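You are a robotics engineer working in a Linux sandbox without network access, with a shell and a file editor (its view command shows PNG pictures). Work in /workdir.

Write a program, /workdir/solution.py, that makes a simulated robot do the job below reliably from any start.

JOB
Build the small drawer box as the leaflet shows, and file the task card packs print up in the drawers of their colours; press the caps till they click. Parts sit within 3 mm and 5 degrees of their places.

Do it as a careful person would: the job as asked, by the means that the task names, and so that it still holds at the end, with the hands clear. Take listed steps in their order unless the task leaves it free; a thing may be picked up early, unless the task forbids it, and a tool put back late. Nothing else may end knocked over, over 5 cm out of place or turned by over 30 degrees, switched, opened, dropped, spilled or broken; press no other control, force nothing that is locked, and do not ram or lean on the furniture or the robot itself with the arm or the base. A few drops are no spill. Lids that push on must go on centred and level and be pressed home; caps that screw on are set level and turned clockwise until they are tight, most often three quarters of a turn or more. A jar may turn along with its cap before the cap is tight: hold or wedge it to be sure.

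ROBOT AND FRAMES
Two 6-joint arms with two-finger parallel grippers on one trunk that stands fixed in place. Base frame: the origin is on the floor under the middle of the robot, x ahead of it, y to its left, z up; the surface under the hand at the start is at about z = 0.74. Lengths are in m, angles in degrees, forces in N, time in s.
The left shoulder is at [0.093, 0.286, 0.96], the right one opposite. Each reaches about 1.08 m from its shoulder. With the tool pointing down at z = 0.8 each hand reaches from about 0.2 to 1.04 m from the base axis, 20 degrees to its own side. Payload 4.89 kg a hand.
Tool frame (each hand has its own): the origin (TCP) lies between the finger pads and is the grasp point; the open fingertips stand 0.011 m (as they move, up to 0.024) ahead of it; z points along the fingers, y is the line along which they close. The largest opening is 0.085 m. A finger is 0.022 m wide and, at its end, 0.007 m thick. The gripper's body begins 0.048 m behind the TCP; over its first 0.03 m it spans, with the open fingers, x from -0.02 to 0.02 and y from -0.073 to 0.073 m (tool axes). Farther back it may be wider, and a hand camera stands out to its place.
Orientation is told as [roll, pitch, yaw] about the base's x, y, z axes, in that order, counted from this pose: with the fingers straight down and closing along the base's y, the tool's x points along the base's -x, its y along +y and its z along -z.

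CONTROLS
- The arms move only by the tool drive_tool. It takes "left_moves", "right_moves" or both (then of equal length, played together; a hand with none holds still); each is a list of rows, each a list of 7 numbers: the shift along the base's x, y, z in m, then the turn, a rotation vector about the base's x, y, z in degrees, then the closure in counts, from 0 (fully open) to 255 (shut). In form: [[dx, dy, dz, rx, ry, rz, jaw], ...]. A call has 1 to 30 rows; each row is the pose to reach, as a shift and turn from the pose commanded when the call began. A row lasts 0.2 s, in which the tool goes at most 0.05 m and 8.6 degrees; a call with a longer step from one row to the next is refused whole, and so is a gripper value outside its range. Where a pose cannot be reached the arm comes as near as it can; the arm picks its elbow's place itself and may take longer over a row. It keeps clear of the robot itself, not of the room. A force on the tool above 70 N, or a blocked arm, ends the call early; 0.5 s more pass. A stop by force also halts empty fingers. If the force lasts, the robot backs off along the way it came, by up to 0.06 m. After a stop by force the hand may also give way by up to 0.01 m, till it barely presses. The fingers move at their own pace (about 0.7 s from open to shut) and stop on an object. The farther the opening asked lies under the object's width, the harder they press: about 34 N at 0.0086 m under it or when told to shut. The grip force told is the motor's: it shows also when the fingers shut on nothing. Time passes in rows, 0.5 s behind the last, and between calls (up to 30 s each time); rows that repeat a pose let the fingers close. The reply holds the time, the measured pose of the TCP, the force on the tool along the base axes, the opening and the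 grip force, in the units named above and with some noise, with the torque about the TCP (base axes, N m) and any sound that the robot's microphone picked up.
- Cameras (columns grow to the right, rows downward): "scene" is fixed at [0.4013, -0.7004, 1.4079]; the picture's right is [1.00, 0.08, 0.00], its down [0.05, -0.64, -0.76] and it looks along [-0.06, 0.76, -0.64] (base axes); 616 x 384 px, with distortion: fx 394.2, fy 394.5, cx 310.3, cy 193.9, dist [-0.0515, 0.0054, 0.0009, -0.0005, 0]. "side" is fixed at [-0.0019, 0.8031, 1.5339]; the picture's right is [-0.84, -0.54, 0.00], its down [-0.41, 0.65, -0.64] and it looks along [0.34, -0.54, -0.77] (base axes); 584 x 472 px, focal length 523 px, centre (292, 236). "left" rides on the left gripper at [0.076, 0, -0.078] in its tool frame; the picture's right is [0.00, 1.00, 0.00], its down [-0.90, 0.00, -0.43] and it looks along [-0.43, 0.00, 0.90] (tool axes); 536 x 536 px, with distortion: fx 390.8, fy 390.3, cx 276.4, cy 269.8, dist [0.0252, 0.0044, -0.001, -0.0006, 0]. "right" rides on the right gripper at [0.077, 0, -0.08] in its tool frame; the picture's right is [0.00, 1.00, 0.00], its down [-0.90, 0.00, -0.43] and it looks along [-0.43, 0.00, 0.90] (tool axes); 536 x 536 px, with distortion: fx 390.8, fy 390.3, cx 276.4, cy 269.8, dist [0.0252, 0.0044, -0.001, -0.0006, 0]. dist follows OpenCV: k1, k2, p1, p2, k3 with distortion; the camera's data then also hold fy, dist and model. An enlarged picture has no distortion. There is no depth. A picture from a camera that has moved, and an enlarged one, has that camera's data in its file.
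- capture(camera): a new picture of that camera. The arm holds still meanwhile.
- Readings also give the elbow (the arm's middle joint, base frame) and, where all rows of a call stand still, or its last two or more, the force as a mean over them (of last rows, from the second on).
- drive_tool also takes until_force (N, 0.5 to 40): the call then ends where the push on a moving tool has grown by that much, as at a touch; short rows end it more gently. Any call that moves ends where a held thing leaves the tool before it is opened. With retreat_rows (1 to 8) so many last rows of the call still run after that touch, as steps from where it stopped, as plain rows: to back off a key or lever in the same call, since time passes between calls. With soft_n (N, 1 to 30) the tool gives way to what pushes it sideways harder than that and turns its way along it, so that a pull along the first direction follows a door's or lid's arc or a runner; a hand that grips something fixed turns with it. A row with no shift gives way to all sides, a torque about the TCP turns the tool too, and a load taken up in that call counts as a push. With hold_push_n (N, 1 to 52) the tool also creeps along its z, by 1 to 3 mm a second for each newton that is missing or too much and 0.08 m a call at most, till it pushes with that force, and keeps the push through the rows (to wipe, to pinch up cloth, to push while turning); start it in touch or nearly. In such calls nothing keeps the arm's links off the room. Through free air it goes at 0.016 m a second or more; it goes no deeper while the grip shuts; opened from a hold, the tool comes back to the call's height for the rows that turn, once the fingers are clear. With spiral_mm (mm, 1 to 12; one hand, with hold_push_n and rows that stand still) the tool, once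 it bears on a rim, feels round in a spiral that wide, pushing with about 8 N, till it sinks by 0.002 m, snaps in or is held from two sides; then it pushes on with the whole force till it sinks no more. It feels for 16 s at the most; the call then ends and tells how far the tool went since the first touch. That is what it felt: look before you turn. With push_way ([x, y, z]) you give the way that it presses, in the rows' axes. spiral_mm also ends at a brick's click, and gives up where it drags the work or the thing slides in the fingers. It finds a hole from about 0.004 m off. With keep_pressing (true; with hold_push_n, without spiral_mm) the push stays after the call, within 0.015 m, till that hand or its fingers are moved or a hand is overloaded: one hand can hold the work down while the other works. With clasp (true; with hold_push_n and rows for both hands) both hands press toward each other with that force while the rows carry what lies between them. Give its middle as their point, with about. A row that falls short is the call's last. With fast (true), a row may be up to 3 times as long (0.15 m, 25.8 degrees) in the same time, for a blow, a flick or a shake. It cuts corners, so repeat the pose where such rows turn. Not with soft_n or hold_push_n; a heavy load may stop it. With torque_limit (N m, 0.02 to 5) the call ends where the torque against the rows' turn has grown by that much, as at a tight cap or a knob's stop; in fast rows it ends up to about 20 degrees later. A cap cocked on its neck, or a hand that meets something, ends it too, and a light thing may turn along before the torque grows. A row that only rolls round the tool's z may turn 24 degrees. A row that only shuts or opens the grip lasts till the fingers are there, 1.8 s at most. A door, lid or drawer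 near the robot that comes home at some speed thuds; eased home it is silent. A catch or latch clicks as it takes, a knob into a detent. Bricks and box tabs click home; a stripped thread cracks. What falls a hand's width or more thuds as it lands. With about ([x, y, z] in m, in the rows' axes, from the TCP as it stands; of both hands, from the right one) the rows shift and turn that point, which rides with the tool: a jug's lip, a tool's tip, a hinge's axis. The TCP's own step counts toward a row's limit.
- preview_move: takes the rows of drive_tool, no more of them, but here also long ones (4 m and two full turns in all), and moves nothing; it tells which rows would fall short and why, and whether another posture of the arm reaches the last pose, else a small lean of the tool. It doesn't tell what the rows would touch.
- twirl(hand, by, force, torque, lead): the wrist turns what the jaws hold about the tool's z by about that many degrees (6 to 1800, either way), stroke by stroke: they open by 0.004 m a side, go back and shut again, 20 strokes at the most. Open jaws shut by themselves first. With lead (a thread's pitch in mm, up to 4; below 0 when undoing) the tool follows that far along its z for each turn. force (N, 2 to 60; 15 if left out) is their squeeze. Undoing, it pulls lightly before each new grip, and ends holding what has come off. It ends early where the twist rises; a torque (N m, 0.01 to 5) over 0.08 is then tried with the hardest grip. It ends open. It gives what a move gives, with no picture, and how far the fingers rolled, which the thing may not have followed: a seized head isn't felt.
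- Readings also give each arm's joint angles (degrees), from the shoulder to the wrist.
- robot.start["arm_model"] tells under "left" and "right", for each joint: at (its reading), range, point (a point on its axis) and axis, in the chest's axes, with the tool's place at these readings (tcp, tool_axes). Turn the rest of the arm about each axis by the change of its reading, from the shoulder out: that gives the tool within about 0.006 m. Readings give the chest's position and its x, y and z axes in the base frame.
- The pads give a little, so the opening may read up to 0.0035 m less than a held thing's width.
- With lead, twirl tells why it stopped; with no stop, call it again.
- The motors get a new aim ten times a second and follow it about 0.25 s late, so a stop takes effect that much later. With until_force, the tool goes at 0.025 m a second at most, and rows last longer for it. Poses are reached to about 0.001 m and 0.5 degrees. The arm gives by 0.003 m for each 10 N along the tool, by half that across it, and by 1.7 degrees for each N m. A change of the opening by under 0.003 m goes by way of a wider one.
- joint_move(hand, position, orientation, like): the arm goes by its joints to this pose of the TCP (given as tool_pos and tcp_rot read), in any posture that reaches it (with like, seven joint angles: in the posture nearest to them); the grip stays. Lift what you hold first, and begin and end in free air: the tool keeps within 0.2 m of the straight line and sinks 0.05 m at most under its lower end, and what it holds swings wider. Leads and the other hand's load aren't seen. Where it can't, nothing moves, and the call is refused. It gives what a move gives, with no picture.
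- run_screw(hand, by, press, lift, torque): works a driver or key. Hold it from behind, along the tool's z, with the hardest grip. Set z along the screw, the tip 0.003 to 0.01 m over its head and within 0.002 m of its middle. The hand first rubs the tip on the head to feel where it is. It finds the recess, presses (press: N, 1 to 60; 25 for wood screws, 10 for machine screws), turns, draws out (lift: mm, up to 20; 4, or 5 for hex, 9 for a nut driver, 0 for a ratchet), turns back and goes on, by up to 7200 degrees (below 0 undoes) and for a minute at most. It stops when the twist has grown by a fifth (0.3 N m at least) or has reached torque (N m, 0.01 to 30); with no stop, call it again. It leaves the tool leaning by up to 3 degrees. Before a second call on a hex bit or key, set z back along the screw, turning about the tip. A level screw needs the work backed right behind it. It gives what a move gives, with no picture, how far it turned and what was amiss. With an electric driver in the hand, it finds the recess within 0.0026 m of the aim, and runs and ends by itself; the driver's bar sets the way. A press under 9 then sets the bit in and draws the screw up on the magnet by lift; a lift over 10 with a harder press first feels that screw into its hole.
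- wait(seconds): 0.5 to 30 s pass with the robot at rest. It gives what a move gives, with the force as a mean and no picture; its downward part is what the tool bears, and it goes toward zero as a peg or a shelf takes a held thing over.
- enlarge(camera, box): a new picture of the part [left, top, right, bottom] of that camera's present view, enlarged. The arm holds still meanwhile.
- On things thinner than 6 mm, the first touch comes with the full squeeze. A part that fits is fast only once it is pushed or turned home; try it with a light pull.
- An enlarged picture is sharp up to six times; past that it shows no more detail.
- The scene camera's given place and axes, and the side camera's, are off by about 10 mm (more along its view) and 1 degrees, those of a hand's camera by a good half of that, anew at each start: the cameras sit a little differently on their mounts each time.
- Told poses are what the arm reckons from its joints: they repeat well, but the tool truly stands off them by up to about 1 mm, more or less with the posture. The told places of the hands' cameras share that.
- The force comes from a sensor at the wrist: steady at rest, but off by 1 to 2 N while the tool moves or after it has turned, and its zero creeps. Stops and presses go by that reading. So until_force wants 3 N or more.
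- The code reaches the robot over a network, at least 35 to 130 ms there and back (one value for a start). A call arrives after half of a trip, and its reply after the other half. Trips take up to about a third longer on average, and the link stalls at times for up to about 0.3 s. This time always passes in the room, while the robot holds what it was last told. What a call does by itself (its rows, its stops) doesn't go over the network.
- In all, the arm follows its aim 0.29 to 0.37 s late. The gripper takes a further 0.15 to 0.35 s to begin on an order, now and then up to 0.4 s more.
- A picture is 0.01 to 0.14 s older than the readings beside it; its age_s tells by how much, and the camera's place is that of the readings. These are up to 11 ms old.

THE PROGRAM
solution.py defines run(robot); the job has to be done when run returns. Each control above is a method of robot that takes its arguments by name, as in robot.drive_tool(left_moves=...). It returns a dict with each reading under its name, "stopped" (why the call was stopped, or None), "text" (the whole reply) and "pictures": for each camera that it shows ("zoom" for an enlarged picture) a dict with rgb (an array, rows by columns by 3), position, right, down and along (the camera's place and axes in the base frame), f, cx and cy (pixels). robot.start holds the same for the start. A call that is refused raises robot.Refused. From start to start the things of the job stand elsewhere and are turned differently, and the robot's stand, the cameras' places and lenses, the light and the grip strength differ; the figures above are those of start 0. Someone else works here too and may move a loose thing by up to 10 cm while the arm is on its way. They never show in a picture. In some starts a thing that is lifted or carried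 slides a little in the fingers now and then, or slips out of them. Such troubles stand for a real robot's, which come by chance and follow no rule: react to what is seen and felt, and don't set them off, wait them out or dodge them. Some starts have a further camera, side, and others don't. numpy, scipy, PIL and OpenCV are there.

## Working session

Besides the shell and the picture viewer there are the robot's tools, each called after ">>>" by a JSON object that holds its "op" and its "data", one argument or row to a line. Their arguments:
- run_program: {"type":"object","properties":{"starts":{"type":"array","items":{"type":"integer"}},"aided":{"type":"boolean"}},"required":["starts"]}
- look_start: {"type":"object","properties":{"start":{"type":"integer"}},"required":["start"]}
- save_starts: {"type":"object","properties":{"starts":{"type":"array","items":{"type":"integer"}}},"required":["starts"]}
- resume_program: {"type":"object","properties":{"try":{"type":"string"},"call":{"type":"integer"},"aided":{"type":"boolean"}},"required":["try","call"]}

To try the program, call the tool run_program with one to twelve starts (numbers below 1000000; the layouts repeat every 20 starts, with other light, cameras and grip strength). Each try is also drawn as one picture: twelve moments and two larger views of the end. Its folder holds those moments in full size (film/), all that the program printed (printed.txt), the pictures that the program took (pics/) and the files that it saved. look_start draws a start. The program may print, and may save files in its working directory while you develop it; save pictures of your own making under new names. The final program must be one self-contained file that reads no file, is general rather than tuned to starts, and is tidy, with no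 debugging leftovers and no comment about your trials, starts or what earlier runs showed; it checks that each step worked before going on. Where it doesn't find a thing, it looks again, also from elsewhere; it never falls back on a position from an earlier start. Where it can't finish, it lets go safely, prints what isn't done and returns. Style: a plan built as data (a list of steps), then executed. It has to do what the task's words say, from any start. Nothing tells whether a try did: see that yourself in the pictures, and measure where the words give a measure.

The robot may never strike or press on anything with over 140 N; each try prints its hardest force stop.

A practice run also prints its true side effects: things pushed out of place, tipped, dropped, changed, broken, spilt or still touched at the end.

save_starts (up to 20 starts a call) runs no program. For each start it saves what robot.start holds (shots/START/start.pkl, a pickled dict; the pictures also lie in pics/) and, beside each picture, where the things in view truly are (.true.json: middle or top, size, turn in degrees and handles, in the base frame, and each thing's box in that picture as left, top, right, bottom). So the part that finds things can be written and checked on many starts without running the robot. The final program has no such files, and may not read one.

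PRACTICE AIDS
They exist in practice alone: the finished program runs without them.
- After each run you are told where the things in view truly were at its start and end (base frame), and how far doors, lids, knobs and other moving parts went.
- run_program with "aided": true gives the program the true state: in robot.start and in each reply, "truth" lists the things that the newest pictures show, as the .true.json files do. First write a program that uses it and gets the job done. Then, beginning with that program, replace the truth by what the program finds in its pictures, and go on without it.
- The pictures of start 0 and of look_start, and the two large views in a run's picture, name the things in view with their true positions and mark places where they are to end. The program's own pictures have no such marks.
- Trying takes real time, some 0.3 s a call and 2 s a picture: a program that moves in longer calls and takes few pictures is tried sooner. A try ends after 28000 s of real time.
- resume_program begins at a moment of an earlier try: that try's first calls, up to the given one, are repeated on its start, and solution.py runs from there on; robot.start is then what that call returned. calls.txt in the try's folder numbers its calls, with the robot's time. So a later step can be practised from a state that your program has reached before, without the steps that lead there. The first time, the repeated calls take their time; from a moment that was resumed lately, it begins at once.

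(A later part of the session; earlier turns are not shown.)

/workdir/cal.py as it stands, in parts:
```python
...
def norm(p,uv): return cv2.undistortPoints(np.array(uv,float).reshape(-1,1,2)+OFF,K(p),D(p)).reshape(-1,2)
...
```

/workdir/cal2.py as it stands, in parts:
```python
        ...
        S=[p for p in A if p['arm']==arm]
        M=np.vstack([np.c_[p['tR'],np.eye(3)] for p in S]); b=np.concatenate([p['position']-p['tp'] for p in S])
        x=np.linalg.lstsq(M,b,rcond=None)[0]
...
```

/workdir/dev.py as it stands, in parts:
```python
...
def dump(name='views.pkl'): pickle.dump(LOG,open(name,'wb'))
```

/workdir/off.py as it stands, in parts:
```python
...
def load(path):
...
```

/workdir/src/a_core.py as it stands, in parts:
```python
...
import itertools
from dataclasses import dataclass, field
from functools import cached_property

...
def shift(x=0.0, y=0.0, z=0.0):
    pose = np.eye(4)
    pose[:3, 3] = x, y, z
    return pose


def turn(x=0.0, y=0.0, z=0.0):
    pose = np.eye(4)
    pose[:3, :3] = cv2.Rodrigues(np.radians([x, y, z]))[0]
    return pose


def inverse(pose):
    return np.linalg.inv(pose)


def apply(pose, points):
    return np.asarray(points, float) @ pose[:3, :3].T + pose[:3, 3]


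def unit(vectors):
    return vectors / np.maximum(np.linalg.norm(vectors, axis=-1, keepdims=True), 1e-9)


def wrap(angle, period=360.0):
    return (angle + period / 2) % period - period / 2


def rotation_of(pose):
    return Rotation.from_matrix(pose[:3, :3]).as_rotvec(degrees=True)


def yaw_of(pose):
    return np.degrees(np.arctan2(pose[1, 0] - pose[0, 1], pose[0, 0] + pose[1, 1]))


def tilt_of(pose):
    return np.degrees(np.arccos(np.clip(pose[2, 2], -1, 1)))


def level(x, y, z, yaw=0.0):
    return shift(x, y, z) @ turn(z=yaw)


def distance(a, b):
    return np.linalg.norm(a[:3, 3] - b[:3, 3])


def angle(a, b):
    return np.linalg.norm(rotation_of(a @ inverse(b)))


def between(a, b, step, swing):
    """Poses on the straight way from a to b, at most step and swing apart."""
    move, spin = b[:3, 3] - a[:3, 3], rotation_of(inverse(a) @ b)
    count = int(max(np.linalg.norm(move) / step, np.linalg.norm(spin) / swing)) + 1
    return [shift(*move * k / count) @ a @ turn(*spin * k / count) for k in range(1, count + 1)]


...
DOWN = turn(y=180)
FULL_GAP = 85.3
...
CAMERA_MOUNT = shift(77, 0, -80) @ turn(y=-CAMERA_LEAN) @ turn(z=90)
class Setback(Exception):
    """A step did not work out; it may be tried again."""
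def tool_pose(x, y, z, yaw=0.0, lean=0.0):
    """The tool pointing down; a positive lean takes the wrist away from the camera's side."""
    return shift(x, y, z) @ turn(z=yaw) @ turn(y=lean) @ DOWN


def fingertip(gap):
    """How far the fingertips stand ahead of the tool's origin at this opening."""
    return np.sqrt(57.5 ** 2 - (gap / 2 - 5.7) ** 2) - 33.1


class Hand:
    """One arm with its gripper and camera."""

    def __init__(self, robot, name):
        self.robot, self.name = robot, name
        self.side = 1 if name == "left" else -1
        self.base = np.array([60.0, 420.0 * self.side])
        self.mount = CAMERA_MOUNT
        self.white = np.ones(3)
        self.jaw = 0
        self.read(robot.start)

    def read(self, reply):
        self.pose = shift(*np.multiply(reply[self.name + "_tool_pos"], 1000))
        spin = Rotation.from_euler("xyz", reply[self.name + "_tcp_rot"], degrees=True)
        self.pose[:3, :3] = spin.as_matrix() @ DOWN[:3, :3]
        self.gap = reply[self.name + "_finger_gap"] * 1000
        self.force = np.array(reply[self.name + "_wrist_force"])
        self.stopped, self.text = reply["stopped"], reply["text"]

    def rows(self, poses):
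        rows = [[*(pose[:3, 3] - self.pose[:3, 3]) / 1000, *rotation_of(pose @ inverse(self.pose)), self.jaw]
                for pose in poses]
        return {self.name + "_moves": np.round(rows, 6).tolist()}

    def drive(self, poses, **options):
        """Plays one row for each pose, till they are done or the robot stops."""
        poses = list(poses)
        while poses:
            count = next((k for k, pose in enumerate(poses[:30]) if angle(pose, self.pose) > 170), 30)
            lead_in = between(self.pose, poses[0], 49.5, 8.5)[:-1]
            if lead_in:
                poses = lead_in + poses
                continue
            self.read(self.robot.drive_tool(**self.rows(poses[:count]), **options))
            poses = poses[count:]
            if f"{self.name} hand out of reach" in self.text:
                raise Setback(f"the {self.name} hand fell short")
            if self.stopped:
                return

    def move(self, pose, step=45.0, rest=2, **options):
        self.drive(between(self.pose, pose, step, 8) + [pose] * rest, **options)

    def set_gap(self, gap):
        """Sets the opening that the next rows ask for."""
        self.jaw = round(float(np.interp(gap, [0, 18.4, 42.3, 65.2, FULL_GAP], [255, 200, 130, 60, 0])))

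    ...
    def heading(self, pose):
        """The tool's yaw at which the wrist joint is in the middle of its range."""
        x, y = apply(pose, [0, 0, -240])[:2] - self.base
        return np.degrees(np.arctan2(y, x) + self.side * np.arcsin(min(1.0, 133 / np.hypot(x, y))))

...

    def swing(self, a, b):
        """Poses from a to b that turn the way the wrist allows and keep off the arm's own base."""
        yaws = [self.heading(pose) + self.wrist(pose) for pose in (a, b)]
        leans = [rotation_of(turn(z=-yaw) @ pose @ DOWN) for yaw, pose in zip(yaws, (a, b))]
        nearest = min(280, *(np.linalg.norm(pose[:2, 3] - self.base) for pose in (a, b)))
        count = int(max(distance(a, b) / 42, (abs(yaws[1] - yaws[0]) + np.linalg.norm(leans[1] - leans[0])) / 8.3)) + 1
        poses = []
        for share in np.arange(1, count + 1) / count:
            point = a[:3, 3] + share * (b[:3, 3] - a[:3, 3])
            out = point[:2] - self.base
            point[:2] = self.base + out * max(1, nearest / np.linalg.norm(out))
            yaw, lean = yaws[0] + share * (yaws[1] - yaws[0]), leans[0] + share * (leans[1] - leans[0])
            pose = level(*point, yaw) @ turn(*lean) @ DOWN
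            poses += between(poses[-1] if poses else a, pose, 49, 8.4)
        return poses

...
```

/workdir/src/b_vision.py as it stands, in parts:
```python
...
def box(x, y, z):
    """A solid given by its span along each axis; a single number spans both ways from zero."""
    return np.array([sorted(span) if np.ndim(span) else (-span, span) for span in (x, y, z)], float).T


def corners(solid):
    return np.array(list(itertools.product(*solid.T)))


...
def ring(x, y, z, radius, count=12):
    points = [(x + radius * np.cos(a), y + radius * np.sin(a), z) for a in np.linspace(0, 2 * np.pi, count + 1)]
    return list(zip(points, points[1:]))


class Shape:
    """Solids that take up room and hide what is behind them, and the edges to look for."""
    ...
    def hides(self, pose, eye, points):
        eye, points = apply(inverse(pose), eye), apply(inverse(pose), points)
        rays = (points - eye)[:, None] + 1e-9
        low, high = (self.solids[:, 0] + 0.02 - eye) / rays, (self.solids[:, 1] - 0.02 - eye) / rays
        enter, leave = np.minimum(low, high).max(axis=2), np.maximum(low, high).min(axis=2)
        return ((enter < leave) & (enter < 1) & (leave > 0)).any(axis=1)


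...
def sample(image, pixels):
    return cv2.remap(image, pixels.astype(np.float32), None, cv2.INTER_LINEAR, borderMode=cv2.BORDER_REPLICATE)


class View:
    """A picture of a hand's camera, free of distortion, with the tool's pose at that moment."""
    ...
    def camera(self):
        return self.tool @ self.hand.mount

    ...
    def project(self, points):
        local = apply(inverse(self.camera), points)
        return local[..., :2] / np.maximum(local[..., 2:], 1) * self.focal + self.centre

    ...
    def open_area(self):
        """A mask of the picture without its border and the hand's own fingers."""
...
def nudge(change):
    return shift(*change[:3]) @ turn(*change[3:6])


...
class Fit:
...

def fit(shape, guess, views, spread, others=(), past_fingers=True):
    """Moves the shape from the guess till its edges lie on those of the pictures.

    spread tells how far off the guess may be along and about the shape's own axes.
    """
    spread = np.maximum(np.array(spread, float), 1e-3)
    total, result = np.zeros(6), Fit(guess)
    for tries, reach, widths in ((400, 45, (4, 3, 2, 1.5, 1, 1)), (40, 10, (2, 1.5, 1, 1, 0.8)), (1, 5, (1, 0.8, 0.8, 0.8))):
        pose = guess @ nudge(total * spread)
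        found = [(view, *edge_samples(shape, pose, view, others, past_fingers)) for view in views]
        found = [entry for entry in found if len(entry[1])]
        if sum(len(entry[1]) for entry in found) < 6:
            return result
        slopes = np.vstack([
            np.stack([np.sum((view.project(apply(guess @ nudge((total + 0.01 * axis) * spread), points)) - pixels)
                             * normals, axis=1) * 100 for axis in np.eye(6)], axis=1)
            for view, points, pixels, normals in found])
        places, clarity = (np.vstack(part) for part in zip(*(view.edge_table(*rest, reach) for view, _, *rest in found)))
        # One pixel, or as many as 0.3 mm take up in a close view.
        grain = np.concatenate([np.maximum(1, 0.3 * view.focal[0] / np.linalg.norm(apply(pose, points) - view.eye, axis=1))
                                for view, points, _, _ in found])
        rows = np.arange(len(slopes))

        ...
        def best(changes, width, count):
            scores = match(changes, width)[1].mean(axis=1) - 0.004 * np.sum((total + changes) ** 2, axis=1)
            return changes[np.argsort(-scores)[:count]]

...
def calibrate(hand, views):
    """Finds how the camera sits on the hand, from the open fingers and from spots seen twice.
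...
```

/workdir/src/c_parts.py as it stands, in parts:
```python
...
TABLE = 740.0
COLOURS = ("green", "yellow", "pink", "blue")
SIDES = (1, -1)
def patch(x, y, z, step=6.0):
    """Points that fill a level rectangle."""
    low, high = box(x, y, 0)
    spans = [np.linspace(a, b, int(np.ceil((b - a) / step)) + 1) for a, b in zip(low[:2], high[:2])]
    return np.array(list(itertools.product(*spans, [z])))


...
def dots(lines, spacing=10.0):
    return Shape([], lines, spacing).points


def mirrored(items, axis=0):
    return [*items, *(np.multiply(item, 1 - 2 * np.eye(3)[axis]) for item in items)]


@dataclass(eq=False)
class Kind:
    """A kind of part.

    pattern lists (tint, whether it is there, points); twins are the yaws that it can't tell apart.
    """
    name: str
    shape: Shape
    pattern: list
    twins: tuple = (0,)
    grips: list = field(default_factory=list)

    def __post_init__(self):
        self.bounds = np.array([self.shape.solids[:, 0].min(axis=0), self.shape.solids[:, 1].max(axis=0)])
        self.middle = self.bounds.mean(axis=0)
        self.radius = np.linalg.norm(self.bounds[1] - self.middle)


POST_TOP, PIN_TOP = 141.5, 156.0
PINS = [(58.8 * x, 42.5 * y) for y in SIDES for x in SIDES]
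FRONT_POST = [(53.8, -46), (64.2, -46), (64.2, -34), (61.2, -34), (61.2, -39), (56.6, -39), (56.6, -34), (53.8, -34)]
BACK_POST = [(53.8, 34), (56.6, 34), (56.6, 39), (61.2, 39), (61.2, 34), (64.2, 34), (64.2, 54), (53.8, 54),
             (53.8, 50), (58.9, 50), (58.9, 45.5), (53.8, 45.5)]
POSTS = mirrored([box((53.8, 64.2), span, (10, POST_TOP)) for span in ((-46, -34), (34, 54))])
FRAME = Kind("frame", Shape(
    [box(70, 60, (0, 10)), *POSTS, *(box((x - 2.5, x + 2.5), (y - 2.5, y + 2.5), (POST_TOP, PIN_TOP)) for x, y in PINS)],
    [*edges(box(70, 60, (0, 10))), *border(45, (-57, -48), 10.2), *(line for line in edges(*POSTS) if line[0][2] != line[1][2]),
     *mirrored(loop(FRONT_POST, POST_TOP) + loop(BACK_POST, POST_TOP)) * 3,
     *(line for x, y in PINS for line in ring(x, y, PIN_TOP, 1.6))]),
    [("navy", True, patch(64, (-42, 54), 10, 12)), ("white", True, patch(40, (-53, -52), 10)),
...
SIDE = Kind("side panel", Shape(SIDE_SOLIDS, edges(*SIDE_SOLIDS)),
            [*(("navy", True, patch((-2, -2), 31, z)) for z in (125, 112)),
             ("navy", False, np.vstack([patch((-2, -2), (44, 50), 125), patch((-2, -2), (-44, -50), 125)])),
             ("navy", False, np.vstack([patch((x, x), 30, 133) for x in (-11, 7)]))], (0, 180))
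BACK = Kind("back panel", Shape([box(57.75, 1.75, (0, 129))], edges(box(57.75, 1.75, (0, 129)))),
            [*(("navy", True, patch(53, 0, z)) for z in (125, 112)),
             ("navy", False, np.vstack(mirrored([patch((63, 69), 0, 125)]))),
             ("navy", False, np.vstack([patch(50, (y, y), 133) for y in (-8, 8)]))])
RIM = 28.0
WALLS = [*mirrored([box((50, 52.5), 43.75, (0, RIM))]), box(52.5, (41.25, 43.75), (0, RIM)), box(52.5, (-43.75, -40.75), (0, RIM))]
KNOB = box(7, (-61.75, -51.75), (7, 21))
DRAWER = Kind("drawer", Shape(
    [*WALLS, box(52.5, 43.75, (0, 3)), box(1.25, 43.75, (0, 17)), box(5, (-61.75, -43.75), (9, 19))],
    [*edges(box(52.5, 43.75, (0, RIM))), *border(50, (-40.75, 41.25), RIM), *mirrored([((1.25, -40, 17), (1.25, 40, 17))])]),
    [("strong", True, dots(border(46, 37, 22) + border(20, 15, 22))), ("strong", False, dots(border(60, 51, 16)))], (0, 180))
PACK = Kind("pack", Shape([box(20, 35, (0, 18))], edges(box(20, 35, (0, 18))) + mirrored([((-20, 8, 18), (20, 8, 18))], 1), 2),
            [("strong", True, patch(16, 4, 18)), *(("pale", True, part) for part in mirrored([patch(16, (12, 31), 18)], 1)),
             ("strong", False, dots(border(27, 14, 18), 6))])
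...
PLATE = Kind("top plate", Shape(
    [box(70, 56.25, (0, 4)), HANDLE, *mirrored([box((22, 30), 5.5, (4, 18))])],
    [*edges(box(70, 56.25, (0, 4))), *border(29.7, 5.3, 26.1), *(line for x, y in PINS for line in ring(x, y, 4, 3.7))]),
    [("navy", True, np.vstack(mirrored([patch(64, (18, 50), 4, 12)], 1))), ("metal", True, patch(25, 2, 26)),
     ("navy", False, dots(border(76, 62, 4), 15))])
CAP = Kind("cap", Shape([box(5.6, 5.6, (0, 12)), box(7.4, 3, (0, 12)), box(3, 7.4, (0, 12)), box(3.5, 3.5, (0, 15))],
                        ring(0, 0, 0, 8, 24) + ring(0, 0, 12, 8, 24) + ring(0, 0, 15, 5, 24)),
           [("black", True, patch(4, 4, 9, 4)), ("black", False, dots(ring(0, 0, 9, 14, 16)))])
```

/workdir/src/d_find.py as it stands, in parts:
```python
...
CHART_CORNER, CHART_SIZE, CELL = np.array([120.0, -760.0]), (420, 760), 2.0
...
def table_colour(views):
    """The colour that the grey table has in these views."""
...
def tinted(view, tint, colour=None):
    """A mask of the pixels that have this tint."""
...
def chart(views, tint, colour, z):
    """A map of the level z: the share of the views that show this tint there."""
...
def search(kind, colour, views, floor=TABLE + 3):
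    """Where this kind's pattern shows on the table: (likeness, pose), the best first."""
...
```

```bash
cd /workdir; python3 - <<'E'
p='/workdir/src/c_parts.py'; s=open(p).read()
s=s.replace('''KNOB = box(7, (-61.75, -51.75), (7, 21))
''','''KNOB_LINES = [*mirrored([((7, -61, 14), (7, -52.5, 14)), ((3.8, -51, 14), (3.8, -44.5, 14))]),
              *(apply(shift(0, y, 14) @ turn(x=90), line) for y in (-61.75, -51.75) for line in ring(0, 0, 0, 6.8)[:6])]
''')
s=s.replace("box(5, (-61.75, -43.75), (9, 19))],","box(4.5, (-61.75, -51.75), (9.5, 18.5))],")
s=s.replace("*mirrored([((1.25, -40, 17), (1.25, 40, 17))])]),","*mirrored([((1.25, -40, 17), (1.25, 40, 17))]),\n     *KNOB_LINES * 2]),")
open(p,'w').write(s)
E
cat >> src/d_find.py <<'E'


def clearest(kind, pose, views, count=4):
    """The views that show this place best."""
    points = apply(pose, corners(kind.bounds))
    shares = [np.mean(cv2.remap(view.steepness, np.float32(view.project(points)[None]), None, cv2.INTER_NEAREST) ** 0.15)
              for view in views]
    return [views[k] for k in np.argsort(shares)[::-1][:count] if shares[k] > 0.3]


def title_lead(pose, views):
    """How much more ink a pack shows at its title end than at the other."""
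    def ink(points):
        lights = [sample(view.tone, view.project(apply(pose, points))[None]).sum(axis=2) for view in views]
        return np.median([light.std() / light.mean() for light in lights])

    title, foot = mirrored([patch(15, (20, 30), 18, 0.5)], 1)
    return ink(title) - ink(foot)


def settle(kind, guess, views, others):
    """The best fit of a part that lies about there."""
    views = clearest(kind, guess, views)
    if kind in (SIDE, BACK):
        spread = (3, 3, 2, 1.5, 1.5, 3)
    elif kind in (FRAME, CAP):
        spread = (3, 3, 3, 1, 1, 3 * (kind is FRAME))
    else:
        spread = (3, 3, 3, 3, 3, 3)
    found = max((fit(kind.shape, guess @ turn(z=yaw), views, spread, others) for yaw in kind.twins), key=lambda f: f.support)
    if kind is PACK and views and title_lead(found.pose, views) < 0:
        found.pose = found.pose @ turn(z=180)
    return found
E
cat > t5.py <<'E'
exec(open('off.py').read())
for s in map(int,sys.argv[1:]):
    H,V=load(f'runs/008_start{s}/views.pkl'); t0=time.time(); print('==',s); known=[]
    for kind,col,n in [(PLATE,None,1),(FRAME,None,1),(BACK,None,1),(SIDE,None,2)]+[(k,c,n) for k,n in ((DRAWER,1),(PACK,2)) for c in COLOURS]+[(CAP,None,4)]:
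        r=search(kind,col,V); tr=[t for t in V[0].truth if t['name'].endswith(kind.name) and (not col or col in t['name'])]
        o=[]
        r=[(sc,T) for sc,T in r if sc>0.35 and not any((np.abs(apply(inverse(P),T[:3,3])-k.middle)<k.bounds[1]-k.middle+5)[:2].all() for k,P in known)]
        r=[(sc,settle(kind,T,V,[(k.shape,P) for k,P in known])) for sc,T in r[:n+(4 if kind in (CAP,SIDE) else 0)]]; r.sort(key=lambda e:-e[0]-e[1].support)
        known+=[(kind,f.pose) for _,f in r[:n]]
        for sc,f in r[:n+1]:
            T=f.pose; c=apply(T,kind.middle)
            if tr:
                t=min(tr,key=lambda t:np.linalg.norm(np.array(t['centre'])*1000-c)); o.append(f"{sc*100:.0f}/{f.support*100:.0f}({np.linalg.norm((np.array(t['centre'])*1000-c)):.0f},{wrap(yaw_of(T)-t['yaw']):.0f},{tilt_of(T)-t['tilt']:.0f})")
            else: o.append(f"{sc*100:.0f}/{f.support*100:.0f}")
        print((col or '')[:1]+kind.name[:2],*o,end='; ')
    print(round(time.time()-t0))
E
python3 t5.py 0 1 2 3 4 > /tmp/a & python3 t5.py 5 6 7 8 9 >/tmp/b; wait; cat /tmp/a /tmp/b
```

```text
== 0
to 94/95; fr 89/79(1,0,0); ba 70/76(1,90,-1); si 82/73(1,180,0) 75/70(1,180,0) 68/28(578,-168,3); gdr 73/77(1,-0,1); ydr 98/90(1,-1,1); pdr 85/89(1,-0,0); bdr 88/84(1,-0,0); gpa 93/86(0,-0,-1) 97/79(0,-1,0); ypa 91/83(1,0,1) 93/75(0,-0,0); ppa 94/90(1,-0,1) 91/79(1,-1,-1); bpa 95/92(1,0,1) 97/89(0,0,1); ca 94/84 77/87 79/76 65/80 67/51; 26
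== 1
to 98/98; fr 90/77(0,-0,0); ba 74/85(0,90,-1); si 79/65(0,180,0) 64/70(0,-180,0); gdr 86/76(3,0,1); ydr 88/86(1,0,1); pdr 89/77(2,1,0); bdr 96/90(2,0,0); gpa 95/99(3,-0,7) 94/88(1,-0,1); ypa 93/88(0,-0,1) 85/94(2,-1,1); ppa 90/89(1,-0,-1) 94/85(0,-0,1); bpa 96/93(1,-0,-2) 94/85(2,-1,0); ca 92/75 83/80 80/81 75/76 69/60; 23
== 2
to 99/91; fr 89/81(1,0,0); ba 77/87(1,90,-1); si 87/66(1,180,0) 77/70(0,-180,0); gdr 80/75(2,0,0); ydr 91/85(1,0,0); pdr 95/88(2,0,0); bdr 93/86(1,-0,0); gpa 95/83(0,0,1) 87/88(2,0,1); ypa 91/86(1,-0,0) 96/80(1,-0,1); ppa 96/85(1,0,-1) 93/79(1,-0,3); bpa 96/84(1,-0,1) 96/84(2,1,2); ca 90/83 92/75 76/85 76/77 65/69; 23
== 3
to 94/96; fr 89/87(1,-0,0); ba 65/81(2,90,-0); si 59/70(2,-180,0) 56/70(1,-180,0) 64/53(134,-86,5); gdr 91/87(1,0,-0); ydr 94/91(1,0,1); pdr 95/86(1,0,1); bdr 83/91(1,-0,0); gpa 93/95(1,1,1) 94/80(1,-0,1); ypa 95/88(1,0,-0) 92/80(2,-0,0); ppa 92/86(1,-0,-1) 96/81(1,0,1); bpa 96/86(1,0,1) 94/72(1,-0,0); ca 95/87 97/84 96/79 90/77 69/48; 29
== 4
to 99/97; fr 89/84(1,-0,0); ba 75/82(1,-90,-1); si 78/79(1,180,0) 65/68(1,180,0) 72/15(568,10,3); gdr 80/88(0,-0,-0); ydr 92/94(0,0,1); pdr 93/94(1,0,-1); bdr 87/95(1,-0,0); gpa 94/86(1,-0,0) 90/89(1,-0,1); ypa 89/100(2,-0,0) 94/82(1,0,-1); ppa 89/88(2,-0,1) 91/83(2,0,-1); bpa 89/91(2,0,1) 96/84(2,-0,0); ca 94/88 97/78 96/74 95/74 71/60; 25
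== 5
to 99/97; fr 90/80(1,-0,0); ba 74/82(1,90,-0); si 84/74(1,180,0) 73/73(1,180,0) 58/26(155,-96,3); gdr 85/80(1,-0,0); ydr 89/95(1,-0,1); pdr 91/88(1,0,1); bdr 92/95(1,0,0); gpa 92/94(1,0,0) 95/91(1,0,0); ypa 94/86(1,-0,1) 93/86(0,-0,0); ppa 94/91(1,-0,2) 92/78(1,-0,0); bpa 95/91(2,-0,-0) 95/84(1,0,0); ca 86/81 94/73 89/78 91/62 78/39; 29
== 6
to 98/98; fr 85/85(1,-0,0); ba 70/76(1,90,-0); si 83/76(1,180,0) 66/70(1,-180,0) 49/48(124,-88,1); gdr 80/87(1,0,-0); ydr 97/97(1,0,1); pdr 88/92(1,0,0); bdr 82/95(1,0,0); gpa 92/89(1,0,2) 92/84(1,0,1); ypa 96/88(1,0,0) 92/86(1,-0,3); ppa 92/97(1,-0,0) 90/86(1,-1,1); bpa 96/85(1,0,1) 96/80(1,-0,1); ca 95/87 98/82 79/83 77/76 70/37; 28
== 7
to 99/94; fr 91/81(1,0,0); ba 71/73(1,90,-1); si 87/70(0,180,0) 74/66(1,180,0); gdr 91/87(2,-0,0); ydr 98/91(1,0,1); pdr 91/88(2,1,1); bdr 84/91(1,-0,0); gpa 95/88(1,-1,2) 94/83(1,0,0); ypa 94/86(1,1,0) 95/83(1,1,-0); ppa 94/90(1,1,-1) 91/88(1,-0,1); bpa 96/83(1,0,1) 93/85(1,-0,0); ca 95/83 95/82 96/78 71/74 66/79; 21
== 8
to 98/98; fr 85/89(1,0,1); ba 60/84(1,90,-0); si 58/69(0,180,0) 65/48(640,-92,2) 70/35(513,-82,4); gdr 85/79(1,0,0); ydr 94/92(1,0,1); pdr 96/88(0,-0,0); bdr 84/89(1,0,0); gpa 94/88(1,0,1) 93/80(1,-0,1); ypa 93/83(1,-0,1) 91/80(1,0,1); ppa 92/86(1,0,1) 93/84(1,0,1); bpa 96/90(1,0,1) 94/87(1,1,1); ca 95/74 96/71 84/74 69/85 70/55; 26
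== 9
to 97/94; fr 85/81(1,-0,0); ba 68/82(1,90,-1); si 87/67(1,-180,0) 78/68(1,180,0) 69/70(398,-93,3); gdr 88/79(1,0,1); ydr 88/93(0,0,0); pdr 92/83(0,-0,0); bdr 91/83(0,-1,1); gpa 96/87(1,-0,-0) 94/80(1,-1,0); ypa 96/78(1,0,-1) 94/78(1,0,0); ppa 94/85(0,0,0) 97/80(1,0,1); bpa 93/94(1,-0,1) 96/85(1,-0,1); ca 95/85 91/82 94/68 84/78 78/48; 27
```

```bash
cd /workdir; python3 - <<'E'
p='/workdir/src/a_core.py'; s=open(p).read()
a=s.index("    def swing(self, a, b):")
s=s[:a]+'''    def reaches(self, pose):
        wrist = apply(pose, [0, 0, -240])
        return (np.interp(wrist[2], [1010, 1190], [285, 210]) < np.linalg.norm(wrist[:2] - self.base)
                and np.linalg.norm(wrist - [*self.base, 960]) < 800 and abs(self.wrist(pose)) < 168)

    def swing(self, a, b):
        """Poses from a to b that turn the way the wrist allows and keep off the arm's own base.

        A held thing turns about its own middle.
        """
        pivot = shift(*apply(self.load.offset, self.load.kind.middle)) if self.load else np.eye(4)
        yaws = [self.heading(pose) + self.wrist(pose) for pose in (a, b)]
        leans = [rotation_of(turn(z=-yaw) @ pose @ DOWN) for yaw, pose in zip(yaws, (a, b))]
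        start, end = (a @ pivot)[:3, 3], (b @ pivot)[:3, 3]
        nearest = min(290, *(np.linalg.norm(apply(pose, [0, 0, -240])[:2] - self.base) for pose in (a, b)))
        count = int(max(distance(a, b) / 42, (abs(yaws[1] - yaws[0]) + np.linalg.norm(leans[1] - leans[0])) / 8.3)) + 1
        poses = [a]
        for share in np.arange(1, count + 1) / count:
            yaw, lean = yaws[0] + share * (yaws[1] - yaws[0]), leans[0] + share * (leans[1] - leans[0])
            pose = level(*start + share * (end - start), yaw) @ turn(*lean) @ DOWN @ inverse(pivot)
            out = apply(pose, [0, 0, -240])[:2] - self.base
            poses += between(poses[-1], shift(*out * max(0, nearest / np.linalg.norm(out) - 1)) @ pose, 49, 8.4)
        return poses[1:]

    def previews(self, *poses):
        """Whether the arm can go through these poses from where it is."""
        way = [pose for a, b in zip((self.pose, *poses), poses) for pose in self.swing(a, b)[::-6][::-1]]
        try:
            return "fall short" not in self.robot.preview_move(**self.rows(way[-30:]))["text"]
        except self.robot.Refused:
            return True

    def look(self, points=None):
        """A picture from where the hand is, enlarged round these points if there are any."""
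        if points is not None:
            local = apply(inverse(self.pose @ self.mount), points)
            pixels = local[:, :2] / np.maximum(local[:, 2:], 1) * self.lens["f"] + [self.lens["cx"], self.lens["cy"]]
            size = len(self.lens["rgb"])
            low, high = pixels.min(axis=0).clip(0, size), pixels.max(axis=0).clip(0, size)
            width = int(max(*(high - low), size / 5))
            if width < 0.85 * size:
                left, top = ((low + high - width) / 2).clip(0, size - width).astype(int).tolist()
                reply = self.robot.enlarge(camera=self.name, box=[left, top, left + width, top + width])
                return View(self, reply["pictures"]["zoom"])
        return View(self, self.robot.capture(camera=self.name)["pictures"][self.name])
'''
s=s.replace('''        self.jaw = 0
        self.read(robot.start)''','''        self.lens = robot.start["pictures"][name]
        self.jaw, self.load = 0, None
        self.read(robot.start)''')
s=s.replace('''class Hand:
''','''def skin(solid, spacing):
    """Points all over a solid's faces."""
    spans = [np.linspace(a, b, int(np.ceil((b - a) / spacing)) + 1) for a, b in solid.T]
    points = np.array(list(itertools.product(*spans)))
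    return points[((points == solid[0]) | (points == solid[1])).any(axis=1)]


@lru_cache(maxsize=None)
def gripper_points(gap):
    """Points on the fingers, the gripper's body and the camera, in the tool's frame."""
    y, z = gap / 2, fingertip(gap)
    finger = np.vstack([skin(box(11, (y, y + 7.5), (z, z - 38)), 6), skin(box(8, (y, y + 15), (z - 20, z - 45)), 9),
                        skin(box(14, (y, y + 30), (z - 45, z - 62)), 12), skin(box(20, (0, 64 + gap / 9), (z - 64, -90)), 14)])
    body = [box(45, 45, (-85, -200)), box((-52, 0), 20, (-65, -105)), box((60, 105), 22, (-70, -115))]
    return np.vstack([finger, finger * [1, -1, 1], *(skin(solid, 18) for solid in body)])


class Hand:
''')
s=s.replace('''            if self.stopped:
                return
''','''            if self.stopped and "left the tool" in self.stopped:
                raise Setback(f"something slipped out of the {self.name} hand")
            if self.stopped and not options:
                raise Setback(f"the {self.name} hand was {self.stopped}")
            if self.stopped:
                return
''')
s=s.replace("import cached_property","import cached_property, lru_cache")
s=s.replace('''def distance(a, b):''','''def raised(pose, height):
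    return shift(z=height) @ pose


def distance(a, b):''')
open(p,'w').write(s)

p='/workdir/src/c_parts.py'; s=open(p).read()
s+='''

@dataclass(eq=False)
class Grip:
    """The tool's pose on a part, the part's width there and the opening to come with."""
    pose: np.ndarray
    width: float
    opening: int
    cost: float = 0.0


def grips(spots, yaws, width, opening, leans=(0, -12, 12, -25, 25), cost=0.0):
    """Grips whose fingertips end at these spots."""
    return [Grip(tool_pose(x, y, z, yaw, lean) @ shift(z=4 * np.sin(np.radians(abs(lean))) * -1 - fingertip(width)),
                 width, opening, cost + abs(lean) / 6)
            for x, y, z in spots for yaw in yaws for lean in leans]


ACROSS, ALONG = (90, -90), (0, 180)
FRAME.grips = grips([(59 * side, y, 111) for side in SIDES for y in (-40, 44)], ACROSS, 10.4, 34, (0,))
SIDE.grips = grips([(-1.75, 0, 106)], ACROSS, 7, 26, (0, -15, 15))
BACK.grips = grips([(0, 0, 104)], ALONG, 3.5, 24, (0, -15, 15))
DRAWER.grips = grips([(0, -2, 7)], ACROSS, 2.5, 22, (0, -12, 12, -22, 22))
KNOB_GRIPS = [Grip(tool_pose(0, -66.5, 27.5, -90, -25), 14, 36)]
PACK.grips = (grips([(0, 0, 10)], ACROSS, 40, 56) + grips([(0, 0, 10)], ACROSS, 40, 47, cost=4)
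              + grips([(0, 0, 10)], ALONG, 70, 84, cost=6) + grips([(0, -15, 10), (0, 15, 10)], ACROSS, 40, 50, cost=9))
PLATE.grips = grips([(0, 0, 11)], ALONG, 11, 36)
CAP.grips = grips([(0, 0, 4)], range(0, 360, 30), 16, 32, (0, -15, 15, -28, 28))
'''
s=s.replace("4 * np.sin(np.radians(abs(lean))) * -1 - fingertip(width)","-fingertip(width) - abs(lean) / 12")
open(p,'w').write(s)
E
cat > src/e_bench.py <<'E'


# ---------------------------------------------------------------- the bench

# Where each camera stands to see the whole table: x, y to its own side, z, yaw and lean.
SURVEY = ((370, 410, 1210, 0, 25), (620, 420, 1220, 0, 25), (500, 300, 1180, -60, 10), (660, 170, 1240, 0, 28),
          (400, 160, 1200, 0, 25), (400, 40, 1180, 15, 0), (540, -20, 1230, -10, 14))
HOVER = 65.0


@dataclass(eq=False)
class Thing:
    """A part or a fixture; its offset counts from what carries it, else from the base."""
    kind: Kind
    colour: str = None
    offset: np.ndarray = None
    carrier: object = None
    lost: bool = True

    @property
    def name(self):
        return f"{self.colour} {self.kind.name}" if self.colour else self.kind.name

    @property
    def pose(self):
        return self.carrier.pose @ self.offset if self.carrier else self.offset

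    def put(self, pose, carrier=None):
        self.offset, self.carrier, self.lost = inverse(carrier.pose) @ pose if carrier else pose, carrier, False

    def rides_on(self, other):
        return self is other or self.carrier is other or isinstance(self.carrier, Thing) and self.carrier.rides_on(other)

    def hull(self, margin=0.0):
        return apply(self.pose, corners(self.kind.bounds + [[-margin], [margin]]))

    def distances(self, points):
        """How far each point is from this thing; below zero inside it."""
        solids = self.kind.shape.solids if self.kind in (FRAME, PLATE) else self.kind.bounds[None]
        beyond = np.abs(apply(inverse(self.pose), points)[:, None] - solids.mean(axis=1)) - (solids[:, 1] - solids[:, 0]) / 2
        return (np.linalg.norm(beyond.clip(0), axis=2) + beyond.max(axis=2).clip(None, 0)).min(axis=1)


def fixture(name, solid, pose):
    return Thing(Kind(name, Shape([solid], []), []), offset=pose, lost=False)


def find_leaflet(spots):
    """The leaflet's stand: the steep plane that most of these spots lie in."""
    chance, best = np.random.default_rng(0), []
    for a, b, c in chance.choice(spots, (3000, 3)):
        normal = unit(np.cross(b - a, c - a))
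        near = spots[np.abs((spots - a) @ normal) < 4]
        if 0.3 < abs(normal[2]) < 0.7 and len(near) > len(best):
            best = near
    if len(best) < 15:
        raise Setback("the leaflet is not to be seen")
    normal = np.linalg.svd(best - best.mean(axis=0), full_matrices=False)[2][2]
    normal *= np.sign(normal[2])
    across = unit(np.cross([0, 0, 1], normal))
    pose = shift(*np.median(best, axis=0))
    pose[:3, :3] = np.c_[across, np.cross(normal, across), normal]
    local = apply(inverse(pose), best)
    local = local[np.abs(local[:, 0]) < 300]
    return fixture("leaflet", box((local[:, 0].min() - 45, local[:, 0].max() + 45), (-400, local[:, 1].max() + 70),
                                  (-260, np.median(local[:, 2]))), pose)


def find_boards(views, middle):
    """The wooden boards that lie on the table round this point."""
    wood = np.uint8(chart(views, "wood", None, TABLE + 6) > 0.5)
    wood = cv2.morphologyEx(wood, cv2.MORPH_OPEN, np.ones((5, 5), np.uint8))
    count, labels = cv2.connectedComponents(cv2.dilate(wood, np.ones((5, 5), np.uint8)))
    boards = []
    for label in range(1, count):
        cells = np.argwhere((labels == label) & (wood > 0))[:, ::-1] * CELL + CHART_CORNER
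        centre, size, yaw = cv2.minAreaRect(np.float32(cells))
        if len(cells) > 1500 and max(size) < 500 and np.linalg.norm(centre - middle) < 500:
            boards.append(fixture("board", box(size[0] / 2 + 1, size[1] / 2 + 1, (0, 6)), level(*centre, TABLE, yaw)))
    return boards


class Bench:
    """The two hands, and what is known of the things on the table."""

    def __init__(self, robot):
        self.hands = [Hand(robot, "left"), Hand(robot, "right")]
        self.frame, self.plate, self.back = Thing(FRAME), Thing(PLATE), Thing(BACK)
        self.sides, self.caps = [Thing(SIDE) for _ in SIDES], [Thing(CAP) for _ in PINS]
        self.drawers = {colour: Thing(DRAWER, colour) for colour in COLOURS}
        self.packs = {colour: [Thing(PACK, colour) for _ in SIDES] for colour in COLOURS}
        self.parts = [self.plate, self.frame, self.back, *self.sides, *self.drawers.values(),
                      *itertools.chain(*self.packs.values()), *self.caps]
        self.boards, self.leaflet, self.site, self.area = [], None, None, None
        self.tried = Counter()

    # -- room

    def around(self, *ignored):
        """Everything whose place is known, without these and what they carry."""
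        return [thing for thing in (*self.parts, *self.boards, self.leaflet)
                if thing and thing.offset is not None and not any(thing.rides_on(other) for other in ignored if other)]

    def screens(self, thing):
        """What may hide this thing from a camera."""
        return [(other.kind.shape, other.pose) for other in self.around(*self.boards) if other is not thing and not other.lost]

    def gaps(self, points, *ignored):
        """How near these points come to each thing, where that is under 50 mm."""
        gaps = [50.0]
        for thing in self.around(*ignored):
            hull = thing.hull(50)
            near = points[((points > hull.min(axis=0)) & (points < hull.max(axis=0))).all(axis=1)]
            if len(near):
                gaps.append(thing.distances(near).min())
        return np.array(gaps)

    def travel(self, hand, goal):
        """Takes the hand up, over everything in the way and down to the goal."""
        for other in self.hands:
            if other is not hand and distance(other.pose, self.rest_pose(other)) > 30:
                self.route(other, self.rest_pose(other))
        self.route(hand, goal)

    @staticmethod
    def rest_pose(hand):
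        return tool_pose(330, 620 * hand.side, 1080)

    def route(self, hand, goal):
        body, margin = gripper_points(round(hand.gap) if hand.load else 85)[::2], 30
        if hand.load:
            body, margin = np.vstack([body, apply(hand.load.offset, skin(hand.load.kind.bounds, 12))]), 14
        lowest = max(hand.pose[2, 3], goal[2, 3])
        for z in np.arange(lowest, max(lowest + 1, 1200), 20):
            start, end = (raised(pose, z - pose[2, 3]) for pose in (hand.pose, goal))
            way = hand.swing(start, end)
            points = np.vstack([apply(pose, body) for a, b in zip([start, *way], way) for pose in between(a, b, 25, 9)])
            if points[:, 2].min() > TABLE + 25 and self.gaps(points, hand).min() > margin:
                break
        hand.drive([*between(hand.pose, start, 40, 8), start, *way, end, *between(end, goal, 40, 8), goal, goal])

    # -- looking

    def look_at(self, thing, count=2, margin=15.0, hand=None):
        """Pictures of the thing and this much round it, from directions that differ."""
        middle, screens = apply(thing.pose, thing.kind.middle), self.screens(thing)
        marks = apply(thing.pose, skin(thing.kind.bounds, 30))
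        options = []
        for arm, yaw, lean, far in itertools.product([hand] if hand else self.hands, range(0, 360, 30), (2, 14, 28, 42), (0, 90)):
            away = (max(230, 1.7 * (thing.kind.radius + margin) + 70) + far) * np.array([0, -0.12, 1])
            pose = tool_pose(*middle, yaw, lean) @ shift(*-apply(arm.mount, away))
            if arm.reaches(pose) and abs(arm.wrist(pose)) < 125:
                eye = (pose @ arm.mount)[:3, 3]
                hidden = np.mean(np.any([shape.hides(place, eye, marks) for shape, place in screens] or [[0]], axis=0))
                cost = 10 * hidden + far / 90 + np.linalg.norm(middle[:2] - arm.base) / 150
                options.append((cost, arm, pose, unit(eye - middle)))
        views, ways = [], []
        while options and len(views) < count:
            options.sort(key=lambda o: o[0] + angle(o[1].pose, o[2]) / 90 + sum(
                12 * max(0, 0.6 - np.linalg.norm(o[3] - way)) + 3 * (o[1] is not view.hand) for way, view in zip(ways, views)))
            _, arm, pose, way = options.pop(0)
            if self.gaps(apply(pose, gripper_points(85))).min() > 35 and arm.previews(pose):
                arm.set_gap(FULL_GAP)
                self.travel(arm, pose)
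                views.append(arm.look(thing.hull(margin)))
                ways.append(way)
        return views

    def confirm(self, thing, views):
        """Whether the views show the thing about where it is thought to be; if so, its place is put right."""
        found = settle(thing.kind, thing.pose, views, self.screens(thing), twins=(0,))
        good = convincing(thing, found, views, self.screens(thing))
        if good:
            thing.put(found.pose, thing.carrier)
        return good

    def spot(self, thing, views):
        """Looks for a lost thing in these views, and at each doubtful place from nearer by."""
        kind, candidates = thing.kind, []
        for likeness, pose in search(kind, thing.colour, views):
            middle = apply(pose, [kind.middle])
            taken = any(other.distances(middle)[0] < 4 or np.linalg.norm(middle - apply(other.pose, other.kind.middle)) < 14
                        for other in self.around(*self.boards) if not other.lost)
            if likeness > 0.4 and not taken and len(candidates) < 5:
                found = settle(kind, pose, views, self.screens(thing))
                if likeness > 0.8 and found.support > 0.72:
                    thing.put(found.pose)
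                    return True
                candidates.append((likeness + found.support, found.pose))
        for score, pose in sorted(candidates, key=lambda entry: -entry[0]):
            if score > 1.0:
                thing.put(pose)
                nearer = self.look_at(thing)
                found = settle(kind, pose, nearer, self.screens(thing))
                if convincing(thing, found, nearer, self.screens(thing)):
                    thing.put(found.pose)
                    return True
                thing.lost = True
        return False

    def overview(self, hand, aside=0.0):
        views = []
        hand.set_gap(FULL_GAP)
        for x, y, z, yaw, lean in SURVEY:
            pose = tool_pose(x + aside, y * hand.side + 40 + aside, z, yaw * hand.side, lean) @ shift(*-CAMERA_MOUNT[:3, 3])
            self.travel(hand, pose)
            views.append(hand.look())
        return views

    def find_again(self, thing):
        """Finds a thing that is not where it was: first round that place, then all over the table."""
        thing.put(thing.pose)
        thing.lost = True
        place = Thing(thing.kind, offset=level(*thing.pose[:2, 3], TABLE))
        if self.spot(thing, self.look_at(place, 3, max(30, 170 - thing.kind.radius))):
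            return
        if not self.spot(thing, [view for hand in self.hands for view in self.overview(hand, 25)]):
            raise Setback(f"the {thing.name} is not to be seen")

    # -- handling

    def choose(self, thing, goals, holds):
        """The hand, grip and goal that leave the most room at both ends."""
        def crowding(tool, opening, *ignored):
            gaps = self.gaps(apply(tool, gripper_points(opening)), thing, *ignored)
            return np.inf if gaps.min() < 0.5 else np.sum((12 - gaps).clip(0) ** 2) / 10

        options = []
        for grip in holds:
            tool = thing.pose @ grip.pose
            hands = [hand for hand in self.hands if hand.reaches(tool) and hand.reaches(raised(tool, HOVER))]
            here = grip.cost + 5 * self.tried[thing, grip] + crowding(tool, grip.opening) if hands else np.inf
            for hand, goal in itertools.product(hands if here < np.inf else [], goals):
                end = goal @ grip.pose
                if hand.reaches(end):
                    effort = (abs(hand.wrist(tool)) + 2 * abs(hand.wrist(end))) / 120 + np.linalg.norm(tool[:2, 3] - hand.base) / 100
                    options.append([here + effort, False, hand, grip, goal])
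        while options:
            options.sort(key=lambda option: option[0])
            cost, complete, hand, grip, goal = options.pop(0)
            if not complete:
                options.append([cost + crowding(goal @ grip.pose, round(grip.width + 8)), True, hand, grip, goal])
            elif cost < np.inf and hand.previews(raised(thing.pose @ grip.pose, HOVER), thing.pose @ grip.pose):
                return hand, grip, goal
        return None

    def fetch(self, thing, goals, holds=None):
        """Picks the thing up so that it can go to one of the goals; gives the hand and that goal."""
        for _ in range(4):
            if thing.lost:
                self.find_again(thing)
            choice = self.choose(thing, goals, holds or thing.kind.grips)
            if not choice:
                raise Setback(f"no hand gets at the {thing.name}")
            hand, grip, goal = choice
            hand.set_gap(FULL_GAP)
            self.travel(hand, raised(thing.pose @ grip.pose, HOVER))
            if self.confirm(thing, [hand.look(thing.hull(12))]):
                break
            thing.lost = True
            self.tried[thing, grip] += 1
        else:
            raise Setback(f"the {thing.name} is not where it was seen")
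        tool = thing.pose @ grip.pose
        self.tried[thing, grip] += 1
        hand.grip(grip.opening)
        hand.move(raised(tool, 32), rest=0)
        hand.move(tool, step=10, until_force=8)
        if hand.stopped and distance(hand.pose, tool) > 2.5:
            raise Setback(f"the fingers met something at the {thing.name}")
        hand.grip(0)
        hand.load, thing.carrier, thing.offset = thing, hand, inverse(grip.pose)
        if abs(hand.gap - grip.width + 1) > 3.5:
            raise Setback(f"the fingers missed the {thing.name}")
        hand.move(raised(hand.pose, 30), step=12, rest=0)
        self.tried[thing, grip] -= 1
        return hand, goal

    def check_load(self, hand, view):
        """Measures how the held thing sits in the fingers."""
        thing = hand.load
        tool = inverse(thing.offset)
        found = fit(thing.kind.shape, thing.pose, [view], (2, 0.4, 2, 0.7, 3, 0.7), self.screens(thing), axes=tool @ shift(z=15))
        if found.support < 0.5:
            raise Setback(f"the {thing.name} does not sit in the fingers as it should")
        thing.put(found.pose, hand)

    def release(self, hand, carrier=None, wider=14.0):
        thing, hand.load = hand.load, None
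        thing.put(thing.pose, carrier)
        hand.grip(min(hand.gap + wider, FULL_GAP))
E
cat > src/f_job.py <<'E'


# ---------------------------------------------------------------- the steps

STAGE = shift(y=-132)
LANE = box(92, (-215, 78), (0, 30))
BACK_SLOT = shift(0, 47.75, 10)
SIDE_SLOTS = (shift(58.9, 0, 10), level(-58.9, 0, 10, 180))
SHELVES = [shift(0, 1.5, 10 + 33 * k) for k in range(len(COLOURS))]
POCKETS = [shift(25.6 * side, 0.25, 3) for side in SIDES]
PLATE_SEAT = shift(z=POST_TOP)
CAP_SEATS = [shift(x, y, POST_TOP + 4) for x, y in PINS]


def holding(hand, pose):
    """The tool's pose that gives the held thing this pose."""
    return pose @ inverse(hand.load.offset)


def upright(pose, height=0.0):
    """The pose stood straight, about the point at this height on its axis."""
    return level(*apply(pose, [0, 0, height]), yaw_of(pose)) @ shift(z=-height)


def survey(bench):
    views, spots = [], []
    for hand in bench.hands:
        own = bench.overview(hand, 15 * bench.tried[hand])
        bench.tried[hand] += 1
        hand.mount = CAMERA_MOUNT
        spots.append(calibrate(hand, own))
        hand.white = table_colour(own)
        views += own
    spots = np.vstack(spots)
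    bench.leaflet = find_leaflet(spots[(spots[:, 2] > TABLE + 20) & (spots[:, 2] < TABLE + 320)])
    for thing in bench.parts:
        if thing.lost and thing.kind is SIDE and thing is bench.sides[0]:
            views += bench.look_at(bench.back, 2, 70)
        if thing.lost and not bench.spot(thing, views):
            raise Setback(f"the {thing.name} is not to be seen")
    bench.boards = find_boards(views, bench.frame.pose[:2, 3])
    bench.area = cv2.convexHull(np.float32([point[:2] for thing in bench.parts + bench.boards for point in thing.hull()]))


def on_table(bench, points):
    return all(cv2.pointPolygonTest(bench.area, point[:2].tolist(), False) >= 0 for point in points)


def in_lane(bench, site):
    lane = fixture("lane", LANE, site)
    return [thing for thing in bench.parts if thing is not bench.frame and not thing.carrier
            and lane.distances(apply(thing.pose, skin(thing.kind.bounds, 15))).min() < 0]


def choose_site(bench):
    """Where the frame can stand on the bare table with its front to the robot and room for a drawer before it."""
    floor = np.vstack([patch(70, 60, 3, 20), apply(STAGE, patch(53, 44, 3, 20))])
    tall = skin(FRAME.bounds, 30)
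    x, y = bench.frame.pose[:2, 3]
    options = []
    for dx, dy in itertools.product(range(-140, 141, 20), range(-130, 131, 10)):
        site = level(x + dx, y + dy, TABLE, -90)
        flat = min([50, *(board.distances(apply(site, floor)).min() for board in bench.boards)])
        room = min(thing.distances(apply(site, tall)).min() for thing in (bench.leaflet, bench.back, *bench.sides))
        if flat > 10 and room > 25 and on_table(bench, apply(site @ STAGE, corners(box(50, 30, 0)))):
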